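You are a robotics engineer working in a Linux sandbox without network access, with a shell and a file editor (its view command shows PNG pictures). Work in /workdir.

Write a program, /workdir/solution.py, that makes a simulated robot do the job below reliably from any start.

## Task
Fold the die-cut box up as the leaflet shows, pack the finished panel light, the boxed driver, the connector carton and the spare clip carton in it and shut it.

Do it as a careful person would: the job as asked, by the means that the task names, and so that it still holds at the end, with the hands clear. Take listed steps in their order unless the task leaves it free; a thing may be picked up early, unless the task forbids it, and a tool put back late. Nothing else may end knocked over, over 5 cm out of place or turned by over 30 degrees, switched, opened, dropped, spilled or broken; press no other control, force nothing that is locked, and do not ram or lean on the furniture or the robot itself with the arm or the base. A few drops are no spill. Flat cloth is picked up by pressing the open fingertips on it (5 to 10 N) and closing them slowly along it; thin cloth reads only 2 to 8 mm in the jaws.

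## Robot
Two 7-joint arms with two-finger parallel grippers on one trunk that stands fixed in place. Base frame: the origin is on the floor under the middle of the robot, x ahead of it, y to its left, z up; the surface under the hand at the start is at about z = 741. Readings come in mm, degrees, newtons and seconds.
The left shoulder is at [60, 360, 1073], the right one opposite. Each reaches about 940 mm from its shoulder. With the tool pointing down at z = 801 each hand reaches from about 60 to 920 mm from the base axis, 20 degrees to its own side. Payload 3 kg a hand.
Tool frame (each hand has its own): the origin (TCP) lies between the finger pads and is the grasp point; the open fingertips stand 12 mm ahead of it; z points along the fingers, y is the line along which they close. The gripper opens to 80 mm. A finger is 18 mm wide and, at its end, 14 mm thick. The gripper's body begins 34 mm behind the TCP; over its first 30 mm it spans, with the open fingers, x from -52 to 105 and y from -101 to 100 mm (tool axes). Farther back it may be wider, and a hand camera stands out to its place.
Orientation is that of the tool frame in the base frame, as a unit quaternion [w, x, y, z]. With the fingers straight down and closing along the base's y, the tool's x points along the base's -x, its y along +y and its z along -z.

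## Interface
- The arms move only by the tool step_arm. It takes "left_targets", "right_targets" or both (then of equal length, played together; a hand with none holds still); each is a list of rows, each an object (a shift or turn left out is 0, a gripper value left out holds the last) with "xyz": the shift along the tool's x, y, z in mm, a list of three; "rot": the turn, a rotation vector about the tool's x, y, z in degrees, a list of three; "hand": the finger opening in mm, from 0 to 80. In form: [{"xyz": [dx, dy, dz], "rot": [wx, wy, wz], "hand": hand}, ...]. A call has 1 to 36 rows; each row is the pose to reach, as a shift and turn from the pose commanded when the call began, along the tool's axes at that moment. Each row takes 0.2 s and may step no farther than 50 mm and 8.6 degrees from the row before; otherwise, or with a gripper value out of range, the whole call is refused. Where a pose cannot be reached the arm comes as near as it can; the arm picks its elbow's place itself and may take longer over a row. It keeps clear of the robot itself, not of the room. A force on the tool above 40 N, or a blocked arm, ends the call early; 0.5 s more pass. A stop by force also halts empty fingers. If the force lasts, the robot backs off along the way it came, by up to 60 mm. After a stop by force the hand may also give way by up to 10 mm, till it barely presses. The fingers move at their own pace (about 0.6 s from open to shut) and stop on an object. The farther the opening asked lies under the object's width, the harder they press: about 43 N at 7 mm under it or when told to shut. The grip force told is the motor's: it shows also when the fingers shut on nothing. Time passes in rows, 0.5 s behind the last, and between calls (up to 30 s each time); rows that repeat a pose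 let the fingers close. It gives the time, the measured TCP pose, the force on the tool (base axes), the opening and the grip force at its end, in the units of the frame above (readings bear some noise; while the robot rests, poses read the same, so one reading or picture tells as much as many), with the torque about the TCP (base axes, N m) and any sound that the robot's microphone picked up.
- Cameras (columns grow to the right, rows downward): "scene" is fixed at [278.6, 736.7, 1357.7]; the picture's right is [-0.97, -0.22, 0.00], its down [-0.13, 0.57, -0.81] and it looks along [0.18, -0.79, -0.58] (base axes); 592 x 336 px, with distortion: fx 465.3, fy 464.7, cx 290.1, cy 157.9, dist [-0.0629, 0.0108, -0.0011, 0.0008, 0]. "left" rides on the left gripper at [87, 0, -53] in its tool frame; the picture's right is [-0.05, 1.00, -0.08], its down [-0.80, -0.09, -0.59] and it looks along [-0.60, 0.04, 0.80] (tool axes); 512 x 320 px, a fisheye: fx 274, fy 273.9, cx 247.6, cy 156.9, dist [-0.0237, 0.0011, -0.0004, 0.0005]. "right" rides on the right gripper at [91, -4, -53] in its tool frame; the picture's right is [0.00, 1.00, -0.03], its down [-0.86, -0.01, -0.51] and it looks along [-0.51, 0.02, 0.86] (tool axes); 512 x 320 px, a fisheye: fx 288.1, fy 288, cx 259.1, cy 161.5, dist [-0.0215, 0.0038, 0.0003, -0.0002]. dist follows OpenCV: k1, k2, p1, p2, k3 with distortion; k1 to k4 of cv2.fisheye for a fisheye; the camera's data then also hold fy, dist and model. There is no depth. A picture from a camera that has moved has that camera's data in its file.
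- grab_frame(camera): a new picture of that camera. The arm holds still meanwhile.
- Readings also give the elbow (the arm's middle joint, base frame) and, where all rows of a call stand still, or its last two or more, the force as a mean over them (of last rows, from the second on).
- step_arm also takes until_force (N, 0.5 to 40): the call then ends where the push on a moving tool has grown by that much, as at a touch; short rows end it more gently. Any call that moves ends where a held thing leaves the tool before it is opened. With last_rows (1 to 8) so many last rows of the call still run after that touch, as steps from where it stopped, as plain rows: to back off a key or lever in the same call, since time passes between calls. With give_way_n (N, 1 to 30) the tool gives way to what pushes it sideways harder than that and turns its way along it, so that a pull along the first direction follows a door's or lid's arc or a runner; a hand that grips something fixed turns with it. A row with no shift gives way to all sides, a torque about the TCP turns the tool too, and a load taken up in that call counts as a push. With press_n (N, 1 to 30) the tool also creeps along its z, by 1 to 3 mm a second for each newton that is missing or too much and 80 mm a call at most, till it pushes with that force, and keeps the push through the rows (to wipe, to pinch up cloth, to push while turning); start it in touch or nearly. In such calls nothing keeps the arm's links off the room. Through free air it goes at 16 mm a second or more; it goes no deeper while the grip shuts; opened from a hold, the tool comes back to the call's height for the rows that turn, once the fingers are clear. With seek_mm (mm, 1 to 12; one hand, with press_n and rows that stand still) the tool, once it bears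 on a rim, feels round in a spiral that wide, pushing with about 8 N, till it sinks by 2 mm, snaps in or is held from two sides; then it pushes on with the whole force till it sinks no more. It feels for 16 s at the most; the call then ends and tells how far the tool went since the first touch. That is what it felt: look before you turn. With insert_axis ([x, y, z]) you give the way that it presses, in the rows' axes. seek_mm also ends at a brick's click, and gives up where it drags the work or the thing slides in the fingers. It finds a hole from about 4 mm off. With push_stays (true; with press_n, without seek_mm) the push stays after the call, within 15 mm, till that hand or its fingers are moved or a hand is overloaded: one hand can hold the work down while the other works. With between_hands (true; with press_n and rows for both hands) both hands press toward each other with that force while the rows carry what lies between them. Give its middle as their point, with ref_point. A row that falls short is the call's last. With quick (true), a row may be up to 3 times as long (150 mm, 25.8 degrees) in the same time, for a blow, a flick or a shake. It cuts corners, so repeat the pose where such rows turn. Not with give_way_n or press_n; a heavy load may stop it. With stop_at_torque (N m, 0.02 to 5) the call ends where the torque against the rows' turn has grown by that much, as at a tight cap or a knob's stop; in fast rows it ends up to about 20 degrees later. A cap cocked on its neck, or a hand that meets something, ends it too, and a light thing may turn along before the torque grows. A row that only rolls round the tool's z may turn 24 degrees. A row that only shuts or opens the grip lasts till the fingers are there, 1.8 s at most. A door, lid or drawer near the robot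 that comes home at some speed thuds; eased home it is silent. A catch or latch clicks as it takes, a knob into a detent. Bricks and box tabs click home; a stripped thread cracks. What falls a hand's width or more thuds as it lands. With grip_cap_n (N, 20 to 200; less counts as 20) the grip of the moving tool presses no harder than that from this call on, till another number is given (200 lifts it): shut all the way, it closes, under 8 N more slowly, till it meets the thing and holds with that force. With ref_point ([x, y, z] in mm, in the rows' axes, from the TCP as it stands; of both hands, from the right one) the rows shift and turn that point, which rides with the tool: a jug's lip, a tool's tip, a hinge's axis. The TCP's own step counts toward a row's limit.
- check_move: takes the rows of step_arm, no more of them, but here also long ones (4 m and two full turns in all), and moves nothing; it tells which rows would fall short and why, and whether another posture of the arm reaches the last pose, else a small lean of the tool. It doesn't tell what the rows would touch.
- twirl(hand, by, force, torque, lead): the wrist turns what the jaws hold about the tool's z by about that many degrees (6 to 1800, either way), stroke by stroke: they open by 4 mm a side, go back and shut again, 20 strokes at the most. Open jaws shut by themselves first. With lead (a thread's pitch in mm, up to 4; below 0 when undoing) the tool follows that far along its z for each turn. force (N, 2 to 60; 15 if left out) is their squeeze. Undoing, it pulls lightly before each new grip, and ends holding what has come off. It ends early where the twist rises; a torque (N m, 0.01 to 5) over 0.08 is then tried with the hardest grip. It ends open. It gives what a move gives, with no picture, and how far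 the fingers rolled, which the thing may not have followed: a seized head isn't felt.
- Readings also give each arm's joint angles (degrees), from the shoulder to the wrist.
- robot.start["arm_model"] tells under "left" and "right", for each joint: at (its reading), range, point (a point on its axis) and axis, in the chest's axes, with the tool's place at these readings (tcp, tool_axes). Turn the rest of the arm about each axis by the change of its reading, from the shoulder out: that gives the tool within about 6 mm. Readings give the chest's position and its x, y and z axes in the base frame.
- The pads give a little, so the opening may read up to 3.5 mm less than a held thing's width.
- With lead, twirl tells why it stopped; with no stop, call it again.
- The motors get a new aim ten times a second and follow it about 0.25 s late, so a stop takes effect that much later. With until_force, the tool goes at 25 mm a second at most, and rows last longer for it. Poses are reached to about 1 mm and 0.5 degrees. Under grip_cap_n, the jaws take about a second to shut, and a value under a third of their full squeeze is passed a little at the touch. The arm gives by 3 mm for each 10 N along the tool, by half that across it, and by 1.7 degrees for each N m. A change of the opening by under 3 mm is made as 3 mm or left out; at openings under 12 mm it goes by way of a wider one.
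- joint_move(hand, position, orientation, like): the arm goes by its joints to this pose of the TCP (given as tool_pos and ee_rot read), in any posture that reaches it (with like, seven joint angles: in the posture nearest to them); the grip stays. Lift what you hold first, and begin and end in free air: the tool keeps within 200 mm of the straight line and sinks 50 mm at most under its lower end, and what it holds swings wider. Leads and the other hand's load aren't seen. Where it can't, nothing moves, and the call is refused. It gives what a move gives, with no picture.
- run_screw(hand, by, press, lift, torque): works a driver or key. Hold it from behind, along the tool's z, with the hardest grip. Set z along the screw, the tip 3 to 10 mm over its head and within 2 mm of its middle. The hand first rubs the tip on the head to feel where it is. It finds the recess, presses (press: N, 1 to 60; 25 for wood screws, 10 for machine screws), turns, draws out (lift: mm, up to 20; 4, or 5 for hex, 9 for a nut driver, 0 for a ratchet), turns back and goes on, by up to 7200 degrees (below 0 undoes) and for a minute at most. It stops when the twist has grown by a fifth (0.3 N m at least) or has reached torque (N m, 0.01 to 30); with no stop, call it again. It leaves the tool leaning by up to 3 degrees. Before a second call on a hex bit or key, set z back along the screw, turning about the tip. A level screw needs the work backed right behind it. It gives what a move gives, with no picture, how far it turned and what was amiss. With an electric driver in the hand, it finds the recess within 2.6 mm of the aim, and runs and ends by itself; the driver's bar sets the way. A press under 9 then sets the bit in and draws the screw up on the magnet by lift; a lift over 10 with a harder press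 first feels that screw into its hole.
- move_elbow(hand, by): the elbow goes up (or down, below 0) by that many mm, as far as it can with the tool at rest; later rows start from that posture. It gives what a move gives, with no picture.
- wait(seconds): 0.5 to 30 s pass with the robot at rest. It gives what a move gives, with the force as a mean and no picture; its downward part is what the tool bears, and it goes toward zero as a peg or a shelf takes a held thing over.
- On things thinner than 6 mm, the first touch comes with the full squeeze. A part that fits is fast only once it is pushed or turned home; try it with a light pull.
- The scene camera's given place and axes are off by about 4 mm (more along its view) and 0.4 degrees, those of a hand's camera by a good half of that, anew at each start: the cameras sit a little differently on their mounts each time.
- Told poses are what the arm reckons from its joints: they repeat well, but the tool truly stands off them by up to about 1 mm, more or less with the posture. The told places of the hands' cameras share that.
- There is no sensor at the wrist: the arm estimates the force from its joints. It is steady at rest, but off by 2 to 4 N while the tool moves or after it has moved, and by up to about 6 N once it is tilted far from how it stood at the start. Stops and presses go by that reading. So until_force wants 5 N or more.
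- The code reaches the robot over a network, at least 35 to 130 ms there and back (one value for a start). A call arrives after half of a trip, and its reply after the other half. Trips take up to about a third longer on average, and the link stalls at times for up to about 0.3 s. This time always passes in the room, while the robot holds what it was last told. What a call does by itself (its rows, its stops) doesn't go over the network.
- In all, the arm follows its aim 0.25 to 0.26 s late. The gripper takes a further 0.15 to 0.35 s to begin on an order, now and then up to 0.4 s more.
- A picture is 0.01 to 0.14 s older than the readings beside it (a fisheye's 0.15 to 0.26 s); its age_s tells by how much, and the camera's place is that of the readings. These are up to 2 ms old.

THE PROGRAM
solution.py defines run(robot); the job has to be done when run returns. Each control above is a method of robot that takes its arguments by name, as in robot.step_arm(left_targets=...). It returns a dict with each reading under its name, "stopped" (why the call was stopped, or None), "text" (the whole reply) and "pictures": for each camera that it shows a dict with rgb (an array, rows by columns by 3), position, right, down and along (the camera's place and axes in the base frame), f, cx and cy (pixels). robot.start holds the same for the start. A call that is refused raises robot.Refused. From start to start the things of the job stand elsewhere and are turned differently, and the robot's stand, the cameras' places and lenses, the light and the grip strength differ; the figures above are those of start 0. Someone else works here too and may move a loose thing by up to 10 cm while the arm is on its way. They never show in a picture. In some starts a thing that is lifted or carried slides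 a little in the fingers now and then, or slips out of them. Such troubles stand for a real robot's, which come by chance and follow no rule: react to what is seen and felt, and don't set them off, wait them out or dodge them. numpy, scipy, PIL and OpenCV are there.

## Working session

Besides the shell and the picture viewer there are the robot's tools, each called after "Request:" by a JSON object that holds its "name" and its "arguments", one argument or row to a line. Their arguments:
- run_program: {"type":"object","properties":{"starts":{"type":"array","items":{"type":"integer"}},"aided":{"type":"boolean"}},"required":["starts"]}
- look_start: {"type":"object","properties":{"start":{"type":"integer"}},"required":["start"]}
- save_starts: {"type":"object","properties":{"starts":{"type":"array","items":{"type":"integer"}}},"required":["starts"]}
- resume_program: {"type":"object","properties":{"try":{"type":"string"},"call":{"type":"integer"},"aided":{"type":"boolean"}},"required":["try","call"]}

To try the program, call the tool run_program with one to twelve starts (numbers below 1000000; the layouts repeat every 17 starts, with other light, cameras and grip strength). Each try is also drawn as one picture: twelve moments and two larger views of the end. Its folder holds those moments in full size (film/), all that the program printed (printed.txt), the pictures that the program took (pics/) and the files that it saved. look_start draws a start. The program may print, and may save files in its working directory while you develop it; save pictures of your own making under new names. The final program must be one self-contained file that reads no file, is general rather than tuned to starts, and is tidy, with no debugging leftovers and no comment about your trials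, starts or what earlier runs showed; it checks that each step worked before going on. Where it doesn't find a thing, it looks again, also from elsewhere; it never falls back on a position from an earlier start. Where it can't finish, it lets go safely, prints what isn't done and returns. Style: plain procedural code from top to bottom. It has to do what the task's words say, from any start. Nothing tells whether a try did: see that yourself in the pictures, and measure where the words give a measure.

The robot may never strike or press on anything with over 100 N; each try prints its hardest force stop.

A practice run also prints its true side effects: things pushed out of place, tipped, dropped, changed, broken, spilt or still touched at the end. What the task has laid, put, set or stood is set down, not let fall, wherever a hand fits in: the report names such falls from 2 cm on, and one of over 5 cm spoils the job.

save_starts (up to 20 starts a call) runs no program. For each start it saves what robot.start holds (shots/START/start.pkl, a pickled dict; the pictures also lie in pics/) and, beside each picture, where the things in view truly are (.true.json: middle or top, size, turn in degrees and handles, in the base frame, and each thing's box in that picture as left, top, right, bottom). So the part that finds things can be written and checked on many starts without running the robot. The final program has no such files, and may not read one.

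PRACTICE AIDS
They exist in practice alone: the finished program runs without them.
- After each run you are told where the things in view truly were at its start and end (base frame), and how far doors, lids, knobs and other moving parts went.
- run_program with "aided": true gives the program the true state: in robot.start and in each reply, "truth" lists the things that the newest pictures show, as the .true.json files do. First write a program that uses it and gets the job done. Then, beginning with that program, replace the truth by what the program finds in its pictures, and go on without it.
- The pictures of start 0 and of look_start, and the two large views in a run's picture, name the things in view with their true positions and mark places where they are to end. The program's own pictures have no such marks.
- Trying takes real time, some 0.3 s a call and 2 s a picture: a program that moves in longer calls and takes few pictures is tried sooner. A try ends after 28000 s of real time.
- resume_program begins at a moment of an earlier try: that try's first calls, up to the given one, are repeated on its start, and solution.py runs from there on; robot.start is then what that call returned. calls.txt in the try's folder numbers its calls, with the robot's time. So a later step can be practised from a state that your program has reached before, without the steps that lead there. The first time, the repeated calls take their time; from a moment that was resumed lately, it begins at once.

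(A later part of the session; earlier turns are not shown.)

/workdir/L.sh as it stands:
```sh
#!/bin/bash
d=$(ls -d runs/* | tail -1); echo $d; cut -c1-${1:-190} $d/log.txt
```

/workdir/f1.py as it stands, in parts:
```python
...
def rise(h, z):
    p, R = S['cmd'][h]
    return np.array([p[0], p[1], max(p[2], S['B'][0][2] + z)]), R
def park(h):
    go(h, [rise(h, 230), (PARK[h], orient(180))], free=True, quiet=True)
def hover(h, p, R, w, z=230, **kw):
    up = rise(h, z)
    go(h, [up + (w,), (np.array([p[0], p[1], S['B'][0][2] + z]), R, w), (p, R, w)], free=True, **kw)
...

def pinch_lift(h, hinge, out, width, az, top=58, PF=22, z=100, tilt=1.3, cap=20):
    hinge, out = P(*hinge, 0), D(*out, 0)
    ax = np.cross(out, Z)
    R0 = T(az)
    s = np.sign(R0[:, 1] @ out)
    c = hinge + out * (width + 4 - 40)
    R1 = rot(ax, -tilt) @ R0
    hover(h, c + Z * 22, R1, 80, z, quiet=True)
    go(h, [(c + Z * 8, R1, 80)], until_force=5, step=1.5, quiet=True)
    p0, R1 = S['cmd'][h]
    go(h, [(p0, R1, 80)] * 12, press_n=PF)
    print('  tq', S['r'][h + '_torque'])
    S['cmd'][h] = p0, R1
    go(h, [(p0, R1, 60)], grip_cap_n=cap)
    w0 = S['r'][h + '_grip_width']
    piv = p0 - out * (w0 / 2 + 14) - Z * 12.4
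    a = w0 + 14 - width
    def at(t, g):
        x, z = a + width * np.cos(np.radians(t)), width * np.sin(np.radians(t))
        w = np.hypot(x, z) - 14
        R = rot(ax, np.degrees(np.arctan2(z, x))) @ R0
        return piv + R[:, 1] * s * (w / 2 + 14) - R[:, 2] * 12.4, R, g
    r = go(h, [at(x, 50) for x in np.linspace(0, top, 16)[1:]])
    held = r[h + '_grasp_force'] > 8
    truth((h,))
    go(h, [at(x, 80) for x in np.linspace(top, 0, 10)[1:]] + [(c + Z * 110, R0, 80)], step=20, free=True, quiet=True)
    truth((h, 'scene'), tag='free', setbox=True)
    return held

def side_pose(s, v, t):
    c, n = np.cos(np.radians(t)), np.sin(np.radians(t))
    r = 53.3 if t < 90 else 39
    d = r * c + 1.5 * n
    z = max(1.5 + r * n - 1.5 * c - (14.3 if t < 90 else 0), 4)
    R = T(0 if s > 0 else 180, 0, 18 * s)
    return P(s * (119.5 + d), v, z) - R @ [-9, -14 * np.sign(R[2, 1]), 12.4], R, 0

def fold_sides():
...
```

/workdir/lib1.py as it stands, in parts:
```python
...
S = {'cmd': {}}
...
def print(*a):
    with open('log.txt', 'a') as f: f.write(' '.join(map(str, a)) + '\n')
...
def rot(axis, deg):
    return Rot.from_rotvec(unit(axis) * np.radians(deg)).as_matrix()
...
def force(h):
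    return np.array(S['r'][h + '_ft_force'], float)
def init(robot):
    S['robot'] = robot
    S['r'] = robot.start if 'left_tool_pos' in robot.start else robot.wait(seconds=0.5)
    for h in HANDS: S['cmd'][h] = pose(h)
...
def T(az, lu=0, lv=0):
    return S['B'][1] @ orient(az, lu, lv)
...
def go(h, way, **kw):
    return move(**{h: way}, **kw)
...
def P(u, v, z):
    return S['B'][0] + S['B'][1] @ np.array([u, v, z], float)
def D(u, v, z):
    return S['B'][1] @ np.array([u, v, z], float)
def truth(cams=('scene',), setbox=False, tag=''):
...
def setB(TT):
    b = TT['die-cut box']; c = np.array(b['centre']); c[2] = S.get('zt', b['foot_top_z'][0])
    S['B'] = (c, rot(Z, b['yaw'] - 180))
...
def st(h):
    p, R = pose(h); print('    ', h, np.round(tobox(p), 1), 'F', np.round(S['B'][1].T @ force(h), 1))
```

```bash
cd /workdir && ./L.sh 200
```

```text
runs/022_start12
#3 12s l [41.0, 39.0, 16.2] e [0.9, -1.0, -2.1] 0.4 F [-7, 3, 20] w 0.0 21 q 9 44 18 112 3 21 -169 
     right [  39.5 -260.1   21.2] F [-0.9 -1.5  0.6]
#5 18s r [39.3, -259.8, 15.8] e [-0.7, 0.2, 6.8] 0.3 F [-1, -2, 1] w 0.0 21 q 7 30 4 135 -7 14 28 touch
#6 20s r [39.4, -259.8, 15.5] e [0.1, 0.0, -0.3] 0.1 F [-5, -4, 15] w 0.0 21 q 7 30 4 135 -7 14 28 
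#7 24s r [41.4, -244.7, 15.8] e [2.0, -4.9, 0.3] 0.8 F [-1, -14, 15] w 0.0 21 q 9 30 3 133 -7 15 30 
#8 28s r [42.2, -263.3, 15.8] e [0.7, 11.4, 0.0] 0.8 F [-2, 14, 17] w 0.0 21 q 7 30 4 135 -7 13 27 
#9 33s r [41.9, -243.9, 15.7] e [-0.3, -10.7, -0.1] 0.7 F [1, -12, 12] w 0.0 22 q 9 30 3 133 -7 15 30 
#11 TRUTH   [([547.0, 10.0, 733.0], 170.0, 0)]
     right [  40.2 -429.6   18.2] F [-1.7 -1.   0.1]
#13 39s r [40.1, -429.6, 13.0] e [0.1, 0.4, 7.0] 0.2 F [-1, -1, 0] w 0.0 21 q -6 27 0 142 2 10 0 touch
#14 41s r [40.3, -429.5, 12.8] e [0.2, 0.0, -0.2] 0.1 F [-6, -1, 14] w 0.0 21 q -6 27 0 142 2 10 0 
#15 44s r [41.1, -415.5, 12.6] e [0.8, -6.0, -0.2] 0.3 F [-4, -16, 14] w 0.0 21 q -4 27 -1 141 2 10 2 
#16 49s r [41.2, -434.5, 12.9] e [0.1, 11.0, 0.3] 0.5 F [-5, 12, 15] w 0.0 21 q -7 27 0 142 2 10 0 
#17 54s r [41.1, -414.7, 12.8] e [-0.0, -10.2, -0.1] 0.5 F [-1, -11, 11] w 0.0 21 q -4 27 -1 141 2 10 2 
#19 TRUTH   [([547.0, 10.0, 733.0], 170.0, 0)]
#21 60s r [-186.8, -10.3, 13.1] e [-0.2, -0.3, 6.5] 0.2 F [-1, -1, 1] w 0.0 22 q 39 31 10 134 -16 16 73 touch
#22 62s r [-185.8, -9.6, 13.3] e [-11.0, 0.7, 0.2] 0.2 F [-1, -2, 1] w 0.0 21 q 39 31 10 134 -16 16 73 touch
#23 63s r [-182.0, -10.0, 13.1] e [0.7, -0.4, -0.2] 0.2 F [-1, -1, 0] w 0.0 21 q 38 31 10 133 -16 16 72 
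#24 65s r [-180.3, -9.9, 12.9] e [-1.7, -0.3, -0.4] 0.4 F [-5, 0, 0] w 0.0 21 q 38 31 10 133 -15 16 72 
#25 66s r [-179.2, -10.6, 13.0] e [-3.2, -1.0, -0.3] 0.1 F [-8, -2, 0] w 0.0 21 q 38 31 9 133 -16 16 73 
#26 68s r [-173.4, -10.1, 21.5] e [0.2, -0.5, -1.1] 0.4 F [-2, -2, 1] w 0.0 21 q 38 30 10 133 -15 17 72 
#27 TRUTH   [([549.0, 10.0, 733.0], 171.0, 0)]
#28 69s r [-170.4, -9.9, 31.5] e [0.9, -0.3, -0.0] 0.4 F [0, 0, 0] w 0.0 21 q 37 29 11 133 -15 18 71 
#29 TRUTH   [([549.0, 10.0, 733.0], 171.0, 0)]
#30 71s r [-161.5, -9.8, 47.7] e [0.5, -0.2, 0.1] 0.4 F [-1, -1, -2] w 0.0 21 q 35 27 12 133 -14 20 69 
#31 TRUTH   [([549.0, 10.0, 733.0], 171.0, 0)]
#32 72s r [-158.2, -10.6, 51.3] e [-10.4, -1.0, -8.2] 0.4 F [-2, -1, 0] w 0.0 21 q 35 26 12 133 -13 21 69 
   TEXT ['right hand out of reach, approached as far as the arm can: row 3 (row 3: the arm would meet the other arm; short by 6.0 mm and 0.0 degrees)']
#33 TRUTH   [([549.0, 10.0, 733.0], 171.0, 0)]
```

```bash
cd /workdir
python3 - <<'EOF'
s=open('/workdir/f1.py').read()
i=s.index('def pinch_lift'); j=s.index('def side_pose')
s=s[:i]+'''def pinch_lift(h, hinge, out, width, az, top=48, PF=20, z=100, tilt=0.8, cap=20):
    hinge, out = P(*hinge, 0), D(*out, 0)
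    ax = np.cross(out, Z)
    R0 = T(az)
    s = np.sign(R0[:, 1] @ out)
    c = hinge + out * (width + 4 - 40)
    R2, R1 = rot(ax, -2.5) @ R0, rot(ax, -tilt) @ R0
    hover(h, c + Z * 21, R2, 80, z, quiet=True)
    go(h, [(c + Z * 8, R2, 80)], until_force=5, step=1.5)
    p0 = S['cmd'][h][0] - out * 6
    go(h, [(p0 + Z * 0.3, R2, 80), (p0, R1, 80)], step=2, quiet=True)
    go(h, [(p0, R1, 80)] * 12, press_n=PF)
    print('  tq', S['r'][h + '_torque'])
    S['cmd'][h] = p0, R1
    go(h, [(p0, R1, 68)], grip_cap_n=cap)
    w0 = S['r'][h + '_grip_width']
    piv = p0 - out * (w0 / 2 + 14) - Z * 12.4
    a = w0 + 14 - width
    def at(t, g):
        x, z = a + width * np.cos(np.radians(t)), width * np.sin(np.radians(t))
        w = np.hypot(x, z) - 14
        R = rot(ax, np.degrees(np.arctan2(z, x))) @ R0
        return piv + R[:, 1] * s * (w / 2 + 14) - R[:, 2] * 12.4, R, g
    r = go(h, [at(x, 58) for x in np.linspace(0, top, 16)[1:]])
    held = r[h + '_grasp_force'] > 8
    truth((h,))
    go(h, [at(x, 80) for x in np.linspace(top, 24, 5)[1:]] + [(at(20, 80)[0] + Z * 12 + out * 6, at(20, 80)[1], 80), (c + out * 8 + Z * 45, R0, 80), (c + Z * 110, R0, 80)], step=20, free=True, quiet=True)
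    truth((h, 'scene'), tag='free', setbox=True)
    return held

'''+s[j:]
open('/workdir/f1.py','w').write(s)
EOF
cat > m.py <<'EOF'

def run(robot):
    init(robot)
    setB({t['name']: t for t in robot.start['truth']})
    for h, hinge, out, wd, az in (('left', (119.5, 50), (1, 0), 53.3, 90), ('left', (-119.5, 0), (-1, 0), 53.3, 90), ('right', (115, -260), (1, 0), 42.5, 270), ('right', (0, -335.7), (0, -1), 44.3, 180)):
        if h == 'right' and out[0]: park('left')
        for i in range(3):
            if pinch_lift(h, hinge, out, wd, az, tilt=0.8 if i == 0 else 0): break
EOF
cat lib1.py f1.py m.py > solution.py
```

```text
(no output)
```

Request:
{"name": "run_program", "arguments": {
  "starts": [10],
  "aided": true
}}

```text
start 10: the program ran to its end; ended at 217 s after 121 calls; force stops 3, the hardest at 70 N; side effects: none; picture: runs/023_start10/film.png
truly, at the start (base frame, mm): die-cut box middle [535.0, 10.0, 738.0], turned -172.0 degrees; finished panel light middle [569.0, 374.0, 825.0], turned 2.0 degrees; die-cut box inside top [535.0, 8.0, 739.0], turned -172.0 degrees; boxed driver middle [778.0, -315.0, 747.0], turned 7.0 degrees; connector carton middle [528.0, -412.0, 746.0], turned 38.0 degrees; spare clip carton middle [664.0, -393.0, 746.0], turned 48.0 degrees; spring clip middle [642.0, 372.0, 824.0], turned to -0.0 degrees (shut 0.0, open 140.0); spring clip middle [497.0, 366.0, 824.0], turned to -0.0 degrees (shut 0.0, open 140.0); die-cut box left front ear middle [664.0, 152.0, 738.0], turned to -0.0 degrees (shut 90.0, open 0.0); die-cut box wall top middle [515.0, 163.0, 738.0], turned to -0.0 degrees (shut 90.0, open 0.0); die-cut box inner wall middle [511.0, 192.0, 738.0], turned to -0.0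 degrees (shut 90.0, open 0.0); die-cut box front wall middle [519.0, 133.0, 738.0], turned to -0.0 degrees (shut 90.0, open 0.0); die-cut box right lid wing middle [433.0, -253.0, 738.0], turned to 0.0 degrees (shut 90.0, open 0.0); die-cut box left side middle [680.0, 29.0, 738.0], turned to 0.0 degrees (shut 90.0, open 0.0); die-cut box lid middle [567.0, -231.0, 738.0], turned to 0.0 degrees (shut 90.0, open 0.0); die-cut box lid flap middle [582.0, -345.0, 738.0], turned to 0.0 degrees (shut 90.0, open 0.0)
truly, at the end (base frame, mm): die-cut box middle [491.0, 52.0, 738.0], turned -174.0 degrees; finished panel light middle [569.0, 374.0, 825.0], turned 2.0 degrees; die-cut box inside top [491.0, 51.0, 739.0], turned -174.0 degrees; boxed driver middle [778.0, -315.0, 747.0], turned 7.0 degrees; connector carton middle [529.0, -412.0, 746.0], turned 38.0 degrees; spare clip carton middle [664.0, -393.0, 746.0], turned 48.0 degrees; die-cut box lid flap middle [528.0, -303.0, 740.0], turned to 5.0 degrees (shut 90.0, open 0.0); die-cut box lid middle [516.0, -190.0, 738.0], turned to 0.0 degrees (shut 90.0, open 0.0); die-cut box left lid wing middle [651.0, -179.0, 744.0], turned to 16.1 degrees (shut 90.0, open 0.0); die-cut box right lid wing middle [381.0, -207.0, 738.0], turned to 0.1 degrees (shut 90.0, open 0.0); spring clip middle [497.0, 366.0, 824.0], turned to -0.0 degrees (shut 0.0, open 140.0); die-cut box back wall middle [504.0, -71.0, 738.0], turned to -0.0 degrees (shut 90.0, open 0.0); die-cut box left back ear middle [649.0, -55.0, 741.0], turned to -0.0 degrees (shut 90.0, open 0.0); die-cut box right back ear middle [359.0, -86.0, 738.0], turned to 0.1 degrees (shut 90.0, open 0.0); die-cut box inner wall middle [472.0, 235.0, 738.0], turned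 to 0.0 degrees (shut 90.0, open 0.0); die-cut box wall top middle [475.0, 206.0, 738.0], turned to -0.0 degrees (shut 90.0, open 0.0)
truly, parts that move: spring clip turns from 0 (shut) to 140 (open) degrees: -0 at the start, -0 to -0 on the way, -0 at the end; spring clip turns from 0 (shut) to 140 (open) degrees: -0 at the start, -0 to -0 on the way, -0 at the end; die-cut box left front ear turns from 90 (shut) to 0 (open) degrees: -0 at the start, -0 to -0 on the way, 0 at the end; die-cut box wall top turns from 90 (shut) to 0 (open) degrees: -0 at the start, -0 to -0 on the way, -0 at the end; die-cut box inner wall turns from 90 (shut) to 0 (open) degrees: -0 at the start, -0 to -0 on the way, 0 at the end; die-cut box front wall turns from 90 (shut) to 0 (open) degrees: -0 at the start, -0 to 0.2 on the way, 0 at the end; die-cut box right lid wing turns from 90 (shut) to 0 (open) degrees: 0 at the start, 0 to 0.1 on the way, 0.1 at the end; die-cut box left side turns from 90 (shut) to 0 (open) degrees: 0 at the start, 0 to 6.9 on the way, 6.9 at the end
```

```bash
cd /workdir && ./L.sh 140
```

```text
runs/023_start10
#2 5s l [137.1, 49.8, 15.0] e [0.3, -0.2, 7.0] 0.1 F [-1, -1, 1] w 80.0 0 q 13 49 12 94 -13 39 -49 touch
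#4 10s l [131.1, 49.6, 14.0] e [0.0, -0.2, -1.0] 0.9 F [-6, 5, 20] w 80.0 0 q 13 48 12 96 -14 37 -48 
  tq [0.05, 0.57, -0.05]
#5 12s l [132.9, 49.2, 14.3] e [1.9, -0.6, -0.7] 0.7 F [0, 3, 18] w 71.4 9 q 13 48 12 96 -14 37 -48 
#6 16s l [117.4, 49.2, 34.0] e [2.4, -0.6, -2.6] 0.7 F [5, 1, 14] w 58.5 0 q 51 45 -28 114 -35 0 -11 
#7 TRUTH   [([530.0, 9.0, 738.0], -172.0, 0)]
#10 TRUTH free  [([524.0, 8.0, 738.0], -172.0, 0)]
#12 22s l [137.0, 50.0, 14.9] e [0.2, 0.0, 6.9] 0.3 F [0, -1, 0] w 80.0 0 q 12 48 13 97 -14 38 -48 touch
#14 27s l [130.9, 50.3, 14.2] e [-0.1, 0.3, -0.7] 1.3 F [-7, 5, 21] w 80.0 0 q 13 47 13 99 -15 35 -47 
  tq [-0.1, 0.7, -0.12]
#15 29s l [133.1, 50.2, 14.8] e [2.1, 0.1, -0.1] 0.7 F [-1, 2, 18] w 69.0 5 q 13 47 12 99 -15 35 -46 
#16 32s l [117.4, 50.1, 34.2] e [2.7, 0.1, -2.3] 1.0 F [4, 0, 12] w 56.6 0 q 55 46 -31 116 -38 -1 -6 
#17 TRUTH  lSi=3 [([514.0, 4.0, 738.0], -171.0, 0)]
#20 TRUTH free lSi=3 [([507.0, 2.0, 738.0], -170.0, 0)]
#22 39s l [136.8, 49.7, 15.2] e [0.0, -0.3, 7.2] 0.1 F [0, -1, 0] w 80.0 0 q 12 46 14 101 -15 36 -44 touch
#24 44s l [130.9, 49.0, 14.2] e [0.1, -0.7, -1.0] 1.4 F [-4, 5, 20] w 80.0 0 q 13 45 13 103 -16 33 -43 
  tq [-0.02, 0.93, -0.13]
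#25 46s l [132.4, 48.7, 14.3] e [1.6, -1.0, -0.9] 1.1 F [-3, 4, 22] w 71.8 11 q 13 45 13 103 -16 33 -43 
#26 49s l [117.5, 49.5, 33.5] e [2.7, -0.2, -3.3] 0.7 F [5, 1, 15] w 56.9 0 q 56 44 -31 118 -40 0 -2 
#27 TRUTH  lSi=7 [([499.0, -1.0, 738.0], -170.0, 0)]
#30 TRUTH free lSi=7 [([492.0, -3.0, 738.0], -170.0, 0)]
#32 57s l [-136.4, -0.2, 13.7] e [0.4, -0.2, 5.7] 0.4 F [0, -2, -1] w 80.0 0 q 37 30 10 135 -31 15 -2 touch
#34 62s l [-130.3, -0.3, 14.0] e [0.1, -0.1, 0.3] 1.0 F [-5, 5, 20] w 79.6 0 q 34 30 12 135 -29 15 -5 
  tq [0.4, -0.72, 0.18]
#35 64s l [-131.2, -1.3, 14.2] e [-0.8, -1.1, 0.5] 0.9 F [-5, 2, 19] w 69.4 4 q 34 30 12 135 -29 15 -5 
#36 68s l [-115.8, -0.5, 33.4] e [-1.7, -0.3, -1.9] 0.4 F [-8, -2, 16] w 55.4 0 q 1 42 40 122 -4 44 -37 
#37 TRUTH  lSi=7 [([500.0, -2.0, 738.0], -170.0, 0)]
#40 TRUTH free lSi=7 [([507.0, 1.0, 738.0], -169.0, 0)]
#42 74s l [-136.9, -0.2, 13.7] e [-0.1, -0.2, 5.7] 0.4 F [-1, 0, 1] w 80.0 0 q 32 31 13 133 -34 17 -1 touch
#44 79s l [-130.6, -0.5, 14.5] e [0.4, -0.3, 0.8] 1.2 F [-5, 5, 21] w 80.0 0 q 29 31 16 133 -32 17 -4 
  tq [0.42, -1.07, 0.34]
#45 85s l [-131.2, -1.9, 14.5] e [-0.2, -1.7, 0.8] 1.2 F [-5, 1, 20] w 72.5 14 q 29 32 16 133 -32 17 -4 
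#46 86s l [-128.2, -2.2, 22.5] e [-13.2, -2.0, -12.8] 21.3 F [-2, -2, 4] w 67.5 2 q 15 34 28 130 -21 25 -18 STOP in row 7 (left hand): the f
#47 TRUTH  lSi=7 [([514.0, 1.0, 738.0], -169.0, 0)]
#50 TRUTH free lSi=7 [([520.0, 3.0, 738.0], -170.0, 0)]
#52 94s l [-137.1, -0.5, 13.4] e [-0.3, -0.5, 5.4] 0.2 F [-1, -1, 1] w 80.0 0 q 28 32 16 132 -37 17 -2 touch
#54 98s l [-130.4, -0.9, 14.1] e [0.6, -0.4, 0.7] 1.4 F [-5, 6, 21] w 80.0 0 q 26 32 17 132 -34 18 -4 
  tq [0.21, -0.75, 0.24]
#55 104s l [-131.5, -1.3, 14.3] e [-0.5, -0.8, 0.9] 1.1 F [-9, 4, 22] w 76.0 16 q 26 32 18 132 -34 18 -5 
#56 105s l [-130.8, -2.3, 15.0] e [-15.4, -1.8, -20.0] 29.4 F [-1, -1, 0] w 80.0 0 q 25 32 19 131 -34 19 -6 STOP in row 2 (left hand): the f
#57 TRUTH  lSi=7 [([529.0, 3.0, 738.0], -170.0, 0)]
#60 TRUTH free lSi=7 [([531.0, 5.0, 738.0], -170.0, 0)]
#63 118s r [121.2, -259.8, 13.5] e [-0.3, 0.2, 5.5] 0.2 F [-2, -1, 1] w 80.0 0 q 5 46 6 99 -7 36 -84 touch
#65 122s r [115.8, -260.2, 13.0] e [0.6, -0.4, -0.5] 1.0 F [-7, -1, 20] w 80.0 0 q 5 45 5 101 -7 35 -83 
  tq [0.03, 0.63, -0.01]
#66 124s r [117.1, -260.0, 13.4] e [1.9, -0.2, -0.1] 1.0 F [-3, -3, 19] w 71.0 9 q 5 46 6 100 -7 35 -83 
#67 128s r [106.3, -260.0, 29.6] e [3.7, -0.2, -1.5] 0.2 F [8, -1, 10] w 57.3 0 q 11 41 -1 120 -12 -5 -77 
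#68 TRUTH  lLiWi=5 lSi=7 [([528.0, 5.0, 738.0], -171.0, 0)]
#71 TRUTH free lLiWi=5 lSi=7 [([521.0, 5.0, 738.0], -171.0, 0)]
#73 134s r [121.2, -259.6, 14.0] e [-0.3, 0.4, 6.0] 0.3 F [0, -1, 1] w 79.6 0 q 4 44 7 102 -8 35 -81 touch
#75 139s r [115.6, -259.5, 13.5] e [0.4, 0.1, -0.5] 1.2 F [-4, -3, 20] w 80.0 1 q 4 43 7 105 -9 32 -81 
  tq [0.02, 1.06, 0.11]
#76 141s r [116.8, -259.5, 13.9] e [1.7, 0.1, -0.1] 0.7 F [0, -1, 17] w 70.6 9 q 4 43 7 105 -9 31 -81 
#77 144s r [104.4, -259.4, 29.8] e [1.9, 0.1, -1.8] 0.4 F [6, -1, 14] w 56.9 0 q 13 39 -3 123 -14 -7 -73 
#78 TRUTH  lLiWi=7 lSi=7 [([515.0, 7.0, 738.0], -173.0, 0)]
#81 TRUTH free lLiWi=7 lSi=7 [([509.0, 7.0, 738.0], -173.0, 0)]
#83 151s r [121.6, -260.2, 14.1] e [0.1, -0.2, 6.1] 0.2 F [-1, 0, 2] w 80.0 0 q 3 42 8 108 -10 32 -78 touch
#85 156s r [115.9, -260.0, 13.2] e [0.3, 0.2, -0.9] 1.2 F [-6, -2, 21] w 80.0 0 q 2 41 8 110 -11 30 -78 
  tq [0.01, 0.92, 0.1]
#86 157s r [117.5, -259.6, 13.9] e [1.9, 0.6, -0.2] 1.0 F [-1, -1, 19] w 71.4 11 q 2 41 8 110 -11 30 -78 
#87 161s r [105.3, -259.7, 29.8] e [2.4, 0.5, -1.9] 0.6 F [5, 0, 14] w 58.1 0 q 15 38 -6 127 -16 -9 -68 
#88 TRUTH  lLiWi=16 lSi=7 [([504.0, 7.0, 738.0], -174.0, 0)]
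#91 TRUTH free lLiWi=16 lSi=7 [([499.0, 7.0, 738.0], -174.0, 0)]
#93 169s r [-0.4, -343.2, 33.7] e [-0.4, 0.8, 25.7] 0.5 F [1, 1, 2] w 80.0 0 q 4 24 0 139 9 15 -10 touch
#95 174s r [0.6, -336.6, 14.6] e [1.0, 0.6, -19.1] 0.6 F [-5, -1, 21] w 80.0 0 q 8 28 -3 138 7 12 -7 
  tq [-0.54, 0.07, 0.03]
#96 175s r [1.1, -339.7, 14.6] e [1.5, -2.4, -19.1] 0.7 F [-3, -7, 18] w 69.0 4 q 7 28 -3 138 7 12 -8 
#97 179s r [-1.1, -322.5, 44.7] e [-0.7, 1.4, -7.3] 1.2 F [0, -1, 0] w 58.1 0 q 49 29 -36 138 -18 22 26 
#98 TRUTH  lLiWi=16 [([499.0, 10.0, 738.0], -174.0, 0)]
#101 TRUTH free lLiWi=16 [([499.0, 10.0, 738.0], -174.0, 0)]
#103 185s r [-0.1, -344.2, 16.7] e [-0.1, -0.2, 8.7] 0.1 F [0, 0, 1] w 80.0 0 q 5 27 -1 138 12 13 -13 touch
#105 190s r [-0.2, -338.3, 13.6] e [-0.1, -0.2, -3.1] 1.3 F [-8, -2, 19] w 80.0 0 q 8 28 -2 138 11 13 -11 
  tq [1.03, 0.12, 0.28]
#106 194s r [1.4, -340.1, 13.8] e [1.4, -1.9, -2.9] 1.1 F [-5, -4, 21] w 68.6 4 q 8 28 -3 138 11 13 -10 
#107 197s r [1.3, -325.2, 29.8] e [1.4, -0.5, -5.2] 0.7 F [1, -8, 18] w 56.2 0 q 54 35 -40 137 -7 20 21 
#108 TRUTH  LiFl=4 lLiWi=16 [([497.0, 17.0, 738.0], -174.0, 0)]
#111 TRUTH free LiFl=4 lLiWi=16 [([496.0, 21.0, 738.0], -174.0, 0)]
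#113 204s r [0.3, -343.5, 14.5] e [0.3, 0.5, 6.5] 0.1 F [0, 1, 1] w 80.0 0 q 9 28 -3 138 17 13 -15 touch
#115 208s r [0.4, -338.2, 13.4] e [0.1, -0.7, -1.1] 1.3 F [-6, -1, 18] w 80.0 0 q 12 28 -4 138 15 13 -13 
  tq [0.71, 0.07, 0.31]
#116 210s r [1.2, -339.8, 13.9] e [0.9, -2.3, -0.6] 1.2 F [-1, -6, 18] w 70.2 8 q 12 28 -5 138 15 13 -12 
#117 214s r [1.4, -325.2, 30.0] e [1.1, -1.0, -2.8] 0.9 F [2, -5, 15] w 56.6 0 q 57 36 -41 137 -3 20 18 
#118 TRUTH  LiFl=5 lLiWi=16 [([493.0, 47.0, 738.0], -174.0, 0)]
#121 TRUTH free LiFl=5 lLiWi=16 [([491.0, 52.0, 738.0], -174.0, 0)]
```

```bash
cd /workdir
cat > f2.py <<'EOF'

def hold(h, u, v, R, F=19, w=0):
    cs = [R @ [x, y, 12.4] for x in (-9, 9) for y in (-w / 2 - 14, w / 2 + 14)]
    low = min(cs, key=lambda c: c[2])
    hover(h, P(u, v, 9) - low, R, w, 150, quiet=True)
    go(h, [(P(u, v, -4) - low, R, w)], until_force=5, step=1.5, quiet=True)
    go(h, [S['cmd'][h]] * 12, press_n=F, push_stays=True)

def edge_lift(h, hinge, out, width, az, w=60, N=13, tops=(10, 20, 30, 40, 50)):
    hinge, out = P(*hinge, 0), D(*out, 0)
    R = rot(np.cross(out, Z), -3.3) @ T(az)
    off = -R @ [0, w / 2 * np.sign(R[:, 1] @ out), 12.4]
    c = hinge + out * (width + 5) + off
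    hover(h, c + Z * 7, R, w, 120, quiet=True)
    go(h, [(c - Z * 6, R, w)], until_force=5, step=1.5)
    p0 = S['cmd'][h][0]
    F0 = force(h)
    d = 5 + 0.25 * N
    for i in range(4):
        go(h, [(p0 - out * d, R, w)], step=0.7)
        e = N - (force(h) - F0) @ out
        if e < 1.5: break
        d += 0.4 * e
    at = lambda t: (p0 - out * (d + min(t / 10, 1) + width * (1 - np.cos(np.radians(t)))) + Z * width * np.sin(np.radians(t)), R, w)
    last = 0
    for t in tops:
        go(h, [at(x) for x in np.linspace(last, t, 5)[1:]])
        st('left' if h == 'right' else 'right')
        truth((h,))
        last = t
    p = at(last * 0.4)[0] + out * d
    go(h, [(p, R, w), (p + Z * 100, R, w)], step=6, free=True, quiet=True)
    truth((h, 'scene'), setbox=True)
EOF
cat > m.py <<'EOF'

def run(robot):
    init(robot)
    setB({t['name']: t for t in robot.start['truth']})
    park('left')
    hold('right', -40, 0, T(180, -15, -10))
    edge_lift('left', (119.5, 20), (1, 0), 53.3, 90)
    go('right', [rise('right', 100)], free=True, quiet=True); park('right')
    hold('left', 40, 0, T(0, 10, 10))
    edge_lift('right', (-119.5, -20), (-1, 0), 53.3, 270)
    go('left', [rise('left', 100)], free=True, quiet=True)
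    fold_sides()
EOF
cat lib1.py f1.py f2.py m.py > solution.py
```

```text
(no output)
```

Request:
{"name": "run_program", "arguments": {
  "starts": [10],
  "aided": true
}}

```text
start 10: the program crashed; ended at 54 s after 29 calls; force stops 0; side effects: none; picture: runs/024_start10/film.png
truly, at the start (base frame, mm): die-cut box middle [535.0, 10.0, 738.0], turned -172.0 degrees; finished panel light middle [569.0, 374.0, 825.0], turned 2.0 degrees; die-cut box inside top [535.0, 8.0, 739.0], turned -172.0 degrees; boxed driver middle [778.0, -315.0, 747.0], turned 7.0 degrees; connector carton middle [528.0, -412.0, 746.0], turned 38.0 degrees; spare clip carton middle [664.0, -393.0, 746.0], turned 48.0 degrees; spring clip middle [642.0, 372.0, 824.0], turned to -0.0 degrees (shut 0.0, open 140.0); spring clip middle [497.0, 366.0, 824.0], turned to -0.0 degrees (shut 0.0, open 140.0); die-cut box left front ear middle [664.0, 152.0, 738.0], turned to -0.0 degrees (shut 90.0, open 0.0); die-cut box wall top middle [515.0, 163.0, 738.0], turned to -0.0 degrees (shut 90.0, open 0.0); die-cut box inner wall middle [511.0, 192.0, 738.0], turned to -0.0 degrees (shut 90.0, open 0.0); die-cut box front wall middle [519.0, 133.0, 738.0], turned to -0.0 degrees (shut 90.0, open 0.0); die-cut box right lid wing middle [433.0, -253.0, 738.0], turned to 0.0 degrees (shut 90.0, open 0.0); die-cut box left side middle [680.0, 29.0, 738.0], turned to 0.0 degrees (shut 90.0, open 0.0); die-cut box lid middle [567.0, -231.0, 738.0], turned to 0.0 degrees (shut 90.0, open 0.0); die-cut box lid flap middle [582.0, -345.0, 738.0], turned to 0.0 degrees (shut 90.0, open 0.0)
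truly, at the end (base frame, mm): die-cut box middle [533.0, 11.0, 738.0], turned -172.0 degrees; finished panel light middle [569.0, 374.0, 825.0], turned 2.0 degrees; die-cut box inside top [533.0, 9.0, 739.0], turned -172.0 degrees; boxed driver middle [778.0, -315.0, 747.0], turned 7.0 degrees; connector carton middle [528.0, -412.0, 746.0], turned 38.0 degrees; spare clip carton middle [664.0, -393.0, 746.0], turned 48.0 degrees; die-cut box left side middle [678.0, 31.0, 739.0], turned to 3.4 degrees (shut 90.0, open 0.0); die-cut box left front ear middle [660.0, 154.0, 739.0], turned to 0.0 degrees (shut 90.0, open 0.0); die-cut box left back ear middle [694.0, -91.0, 739.0], turned to 0.0 degrees (shut 90.0, open 0.0); die-cut box front wall middle [516.0, 134.0, 738.0], turned to 0.0 degrees (shut 90.0, open 0.0); die-cut box back wall middle [550.0, -112.0, 738.0], turned to -0.0 degrees (shut 90.0, open 0.0); die-cut box wall top middle [512.0, 164.0, 738.0], turned to -0.0 degrees (shut 90.0, open 0.0); die-cut box inner wall middle [508.0, 193.0, 738.0], turned to -0.0 degrees (shut 90.0, open 0.0); die-cut box right side middle [388.0, -9.0, 738.0], turned to 0.0 degrees (shut 90.0, open 0.0); die-cut box right front ear middle [371.0, 113.0, 738.0], turned to 0.0 degrees (shut 90.0, open 0.0); die-cut box right back ear middle [405.0, -131.0, 738.0], turned to 0.0 degrees (shut 90.0, open 0.0)
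truly, parts that move: spring clip turns from 0 (shut) to 140 (open) degrees: -0 at the start, -0 to -0 on the way, -0 at the end; spring clip turns from 0 (shut) to 140 (open) degrees: -0 at the start, -0 to -0 on the way, -0 at the end; die-cut box left front ear turns from 90 (shut) to 0 (open) degrees: -0 at the start, -0 to -0 on the way, 0 at the end; die-cut box wall top turns from 90 (shut) to 0 (open) degrees: -0 at the start, -0 to -0 on the way, -0 at the end; die-cut box inner wall turns from 90 (shut) to 0 (open) degrees: -0 at the start, -0 to -0 on the way, -0 at the end; die-cut box front wall turns from 90 (shut) to 0 (open) degrees: -0 at the start, -0 to -0 on the way, 0 at the end; die-cut box right lid wing turns from 90 (shut) to 0 (open) degrees: 0 at the start, 0 to 0 on the way, 0 at the end; die-cut box left side turns from 90 (shut) to 0 (open) degrees: 0 at the start, 0 to 12 on the way, 3.4 at the end
Traceback (most recent call last):
  File "solution.py", line 232, in run
    hold('left', 40, 0, T(0, 10, 10))
    ~~~~^^^^^^^^^^^^^^^^^^^^^^^^^^^^^
  File "solution.py", line 196, in hold
    go(h, [(P(u, v, -4) - low, R, w)], until_force=5, step=1.5, quiet=True)
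    ~~^^^^^^^^^^^^^^^^^^^^^^^^^^^^^^^^^^^^^^^^^^^^^^^^^^^^^^^^^^^^^^^^^^^^^
  File "solution.py", line 83, in go
    return move(**{h: way}, **kw)
  File "solution.py", line 73, in move
    S['r'] = r = S['robot'].step_arm(**args, **kw); S['n'] = S.get('n', 0) + 1
                 ~~~~~~~~~~~~~~~~~~~^^^^^^^^^^^^^^
Refused: row 1 steps farther than a row can; nothing moved
```

```bash
cd /workdir && ./L.sh 160
```

```text
runs/024_start10
#4 13s r [-34.1, 12.3, 16.6] e [0.5, 0.5, -1.6] 0.1 F [-5, -4, 19] w 0.0 25 q 36 37 0 127 -22 -3 51 
#6 19s l [147.6, 20.0, 15.0] e [-0.9, 0.0, 6.9] 0.2 F [0, -1, 0] w 60.1 0 q 19 52 7 86 -6 43 -52 touch
#7 22s l [143.2, 20.8, 15.1] e [3.8, 0.7, 0.1] 0.1 F [7, -1, 0] w 61.2 4 q 19 52 7 88 -6 42 -52 
#8 24s l [142.0, 21.2, 16.2] e [5.0, 1.2, 1.2] 0.4 F [9, -2, 0] w 61.2 5 q 19 51 7 88 -6 42 -52 
#9 25s l [141.0, 21.7, 16.2] e [5.4, 1.6, 1.2] 0.4 F [11, 0, -1] w 61.6 5 q 19 51 7 89 -6 42 -52 
#10 26s l [139.8, 21.8, 16.8] e [5.2, 1.7, 1.8] 0.4 F [11, 0, 0] w 61.6 6 q 19 51 7 89 -6 41 -52 
#11 28s l [138.3, 22.1, 26.0] e [6.4, 2.0, 1.7] 0.4 F [14, 0, -1] w 62.0 8 q 19 50 7 90 -6 42 -51 
     right [-35.1  12.9  16.4] F [-8.5 -3.1 16.5]
#12 TRUTH  lSi=12 [([533.0, 11.0, 738.0], -172.0, 0)]
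#13 29s l [129.4, 20.0, 33.7] e [-0.1, -0.1, 0.5] 0.2 F [0, 0, 0] w 60.1 0 q 19 48 8 92 -6 42 -51 
     right [-34.8  13.2  16.5] F [-7.1 -3.7 16.9]
#14 TRUTH  lSi=3 [([533.0, 11.0, 738.0], -172.0, 0)]
#15 31s l [125.9, 20.5, 42.0] e [0.3, 0.4, 0.4] 0.2 F [0, -1, 0] w 60.1 0 q 19 47 8 93 -6 43 -51 
     right [-34.7  13.3  16.5] F [-6.  -2.6 16.1]
#16 TRUTH  lSi=3 [([533.0, 11.0, 738.0], -172.0, 0)]
#17 32s l [120.7, 20.1, 49.1] e [0.4, 0.1, -0.2] 0.2 F [1, 0, 0] w 60.1 0 q 19 45 8 94 -6 43 -51 
     right [-34.6  13.2  16.5] F [-6.2 -2.4 16.3]
#18 TRUTH  lSi=3 [([533.0, 11.0, 738.0], -172.0, 0)]
#19 34s l [113.7, 20.5, 56.2] e [-0.0, 0.4, 0.4] 0.2 F [0, -1, 1] w 60.1 0 q 19 44 8 96 -6 42 -51 
     right [-34.3  13.5  16.7] F [-10.3  -3.5  22.5]
#20 TRUTH  lSi=3 [([533.0, 11.0, 738.0], -172.0, 0)]
#23 TRUTH  lSi=3 [([533.0, 11.0, 738.0], -172.0, 0)]
   TEXT ['right hand out of reach, approached as far as the arm can: row 4 (row 4: the arm would meet the other arm; short by 19.0 mm and 0.0 degrees)']
   TEXT ['left hand out of reach, approached as far as the arm can: row 3 (row 3: the arm would meet the other arm; short by 3.0 mm and 2.0 degrees)']
   TEXT ['left hand out of reach, approached as far as the arm can: row 3 (row 3: the arm would meet the other arm; short by 4.0 mm and 2.0 degrees)']
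```

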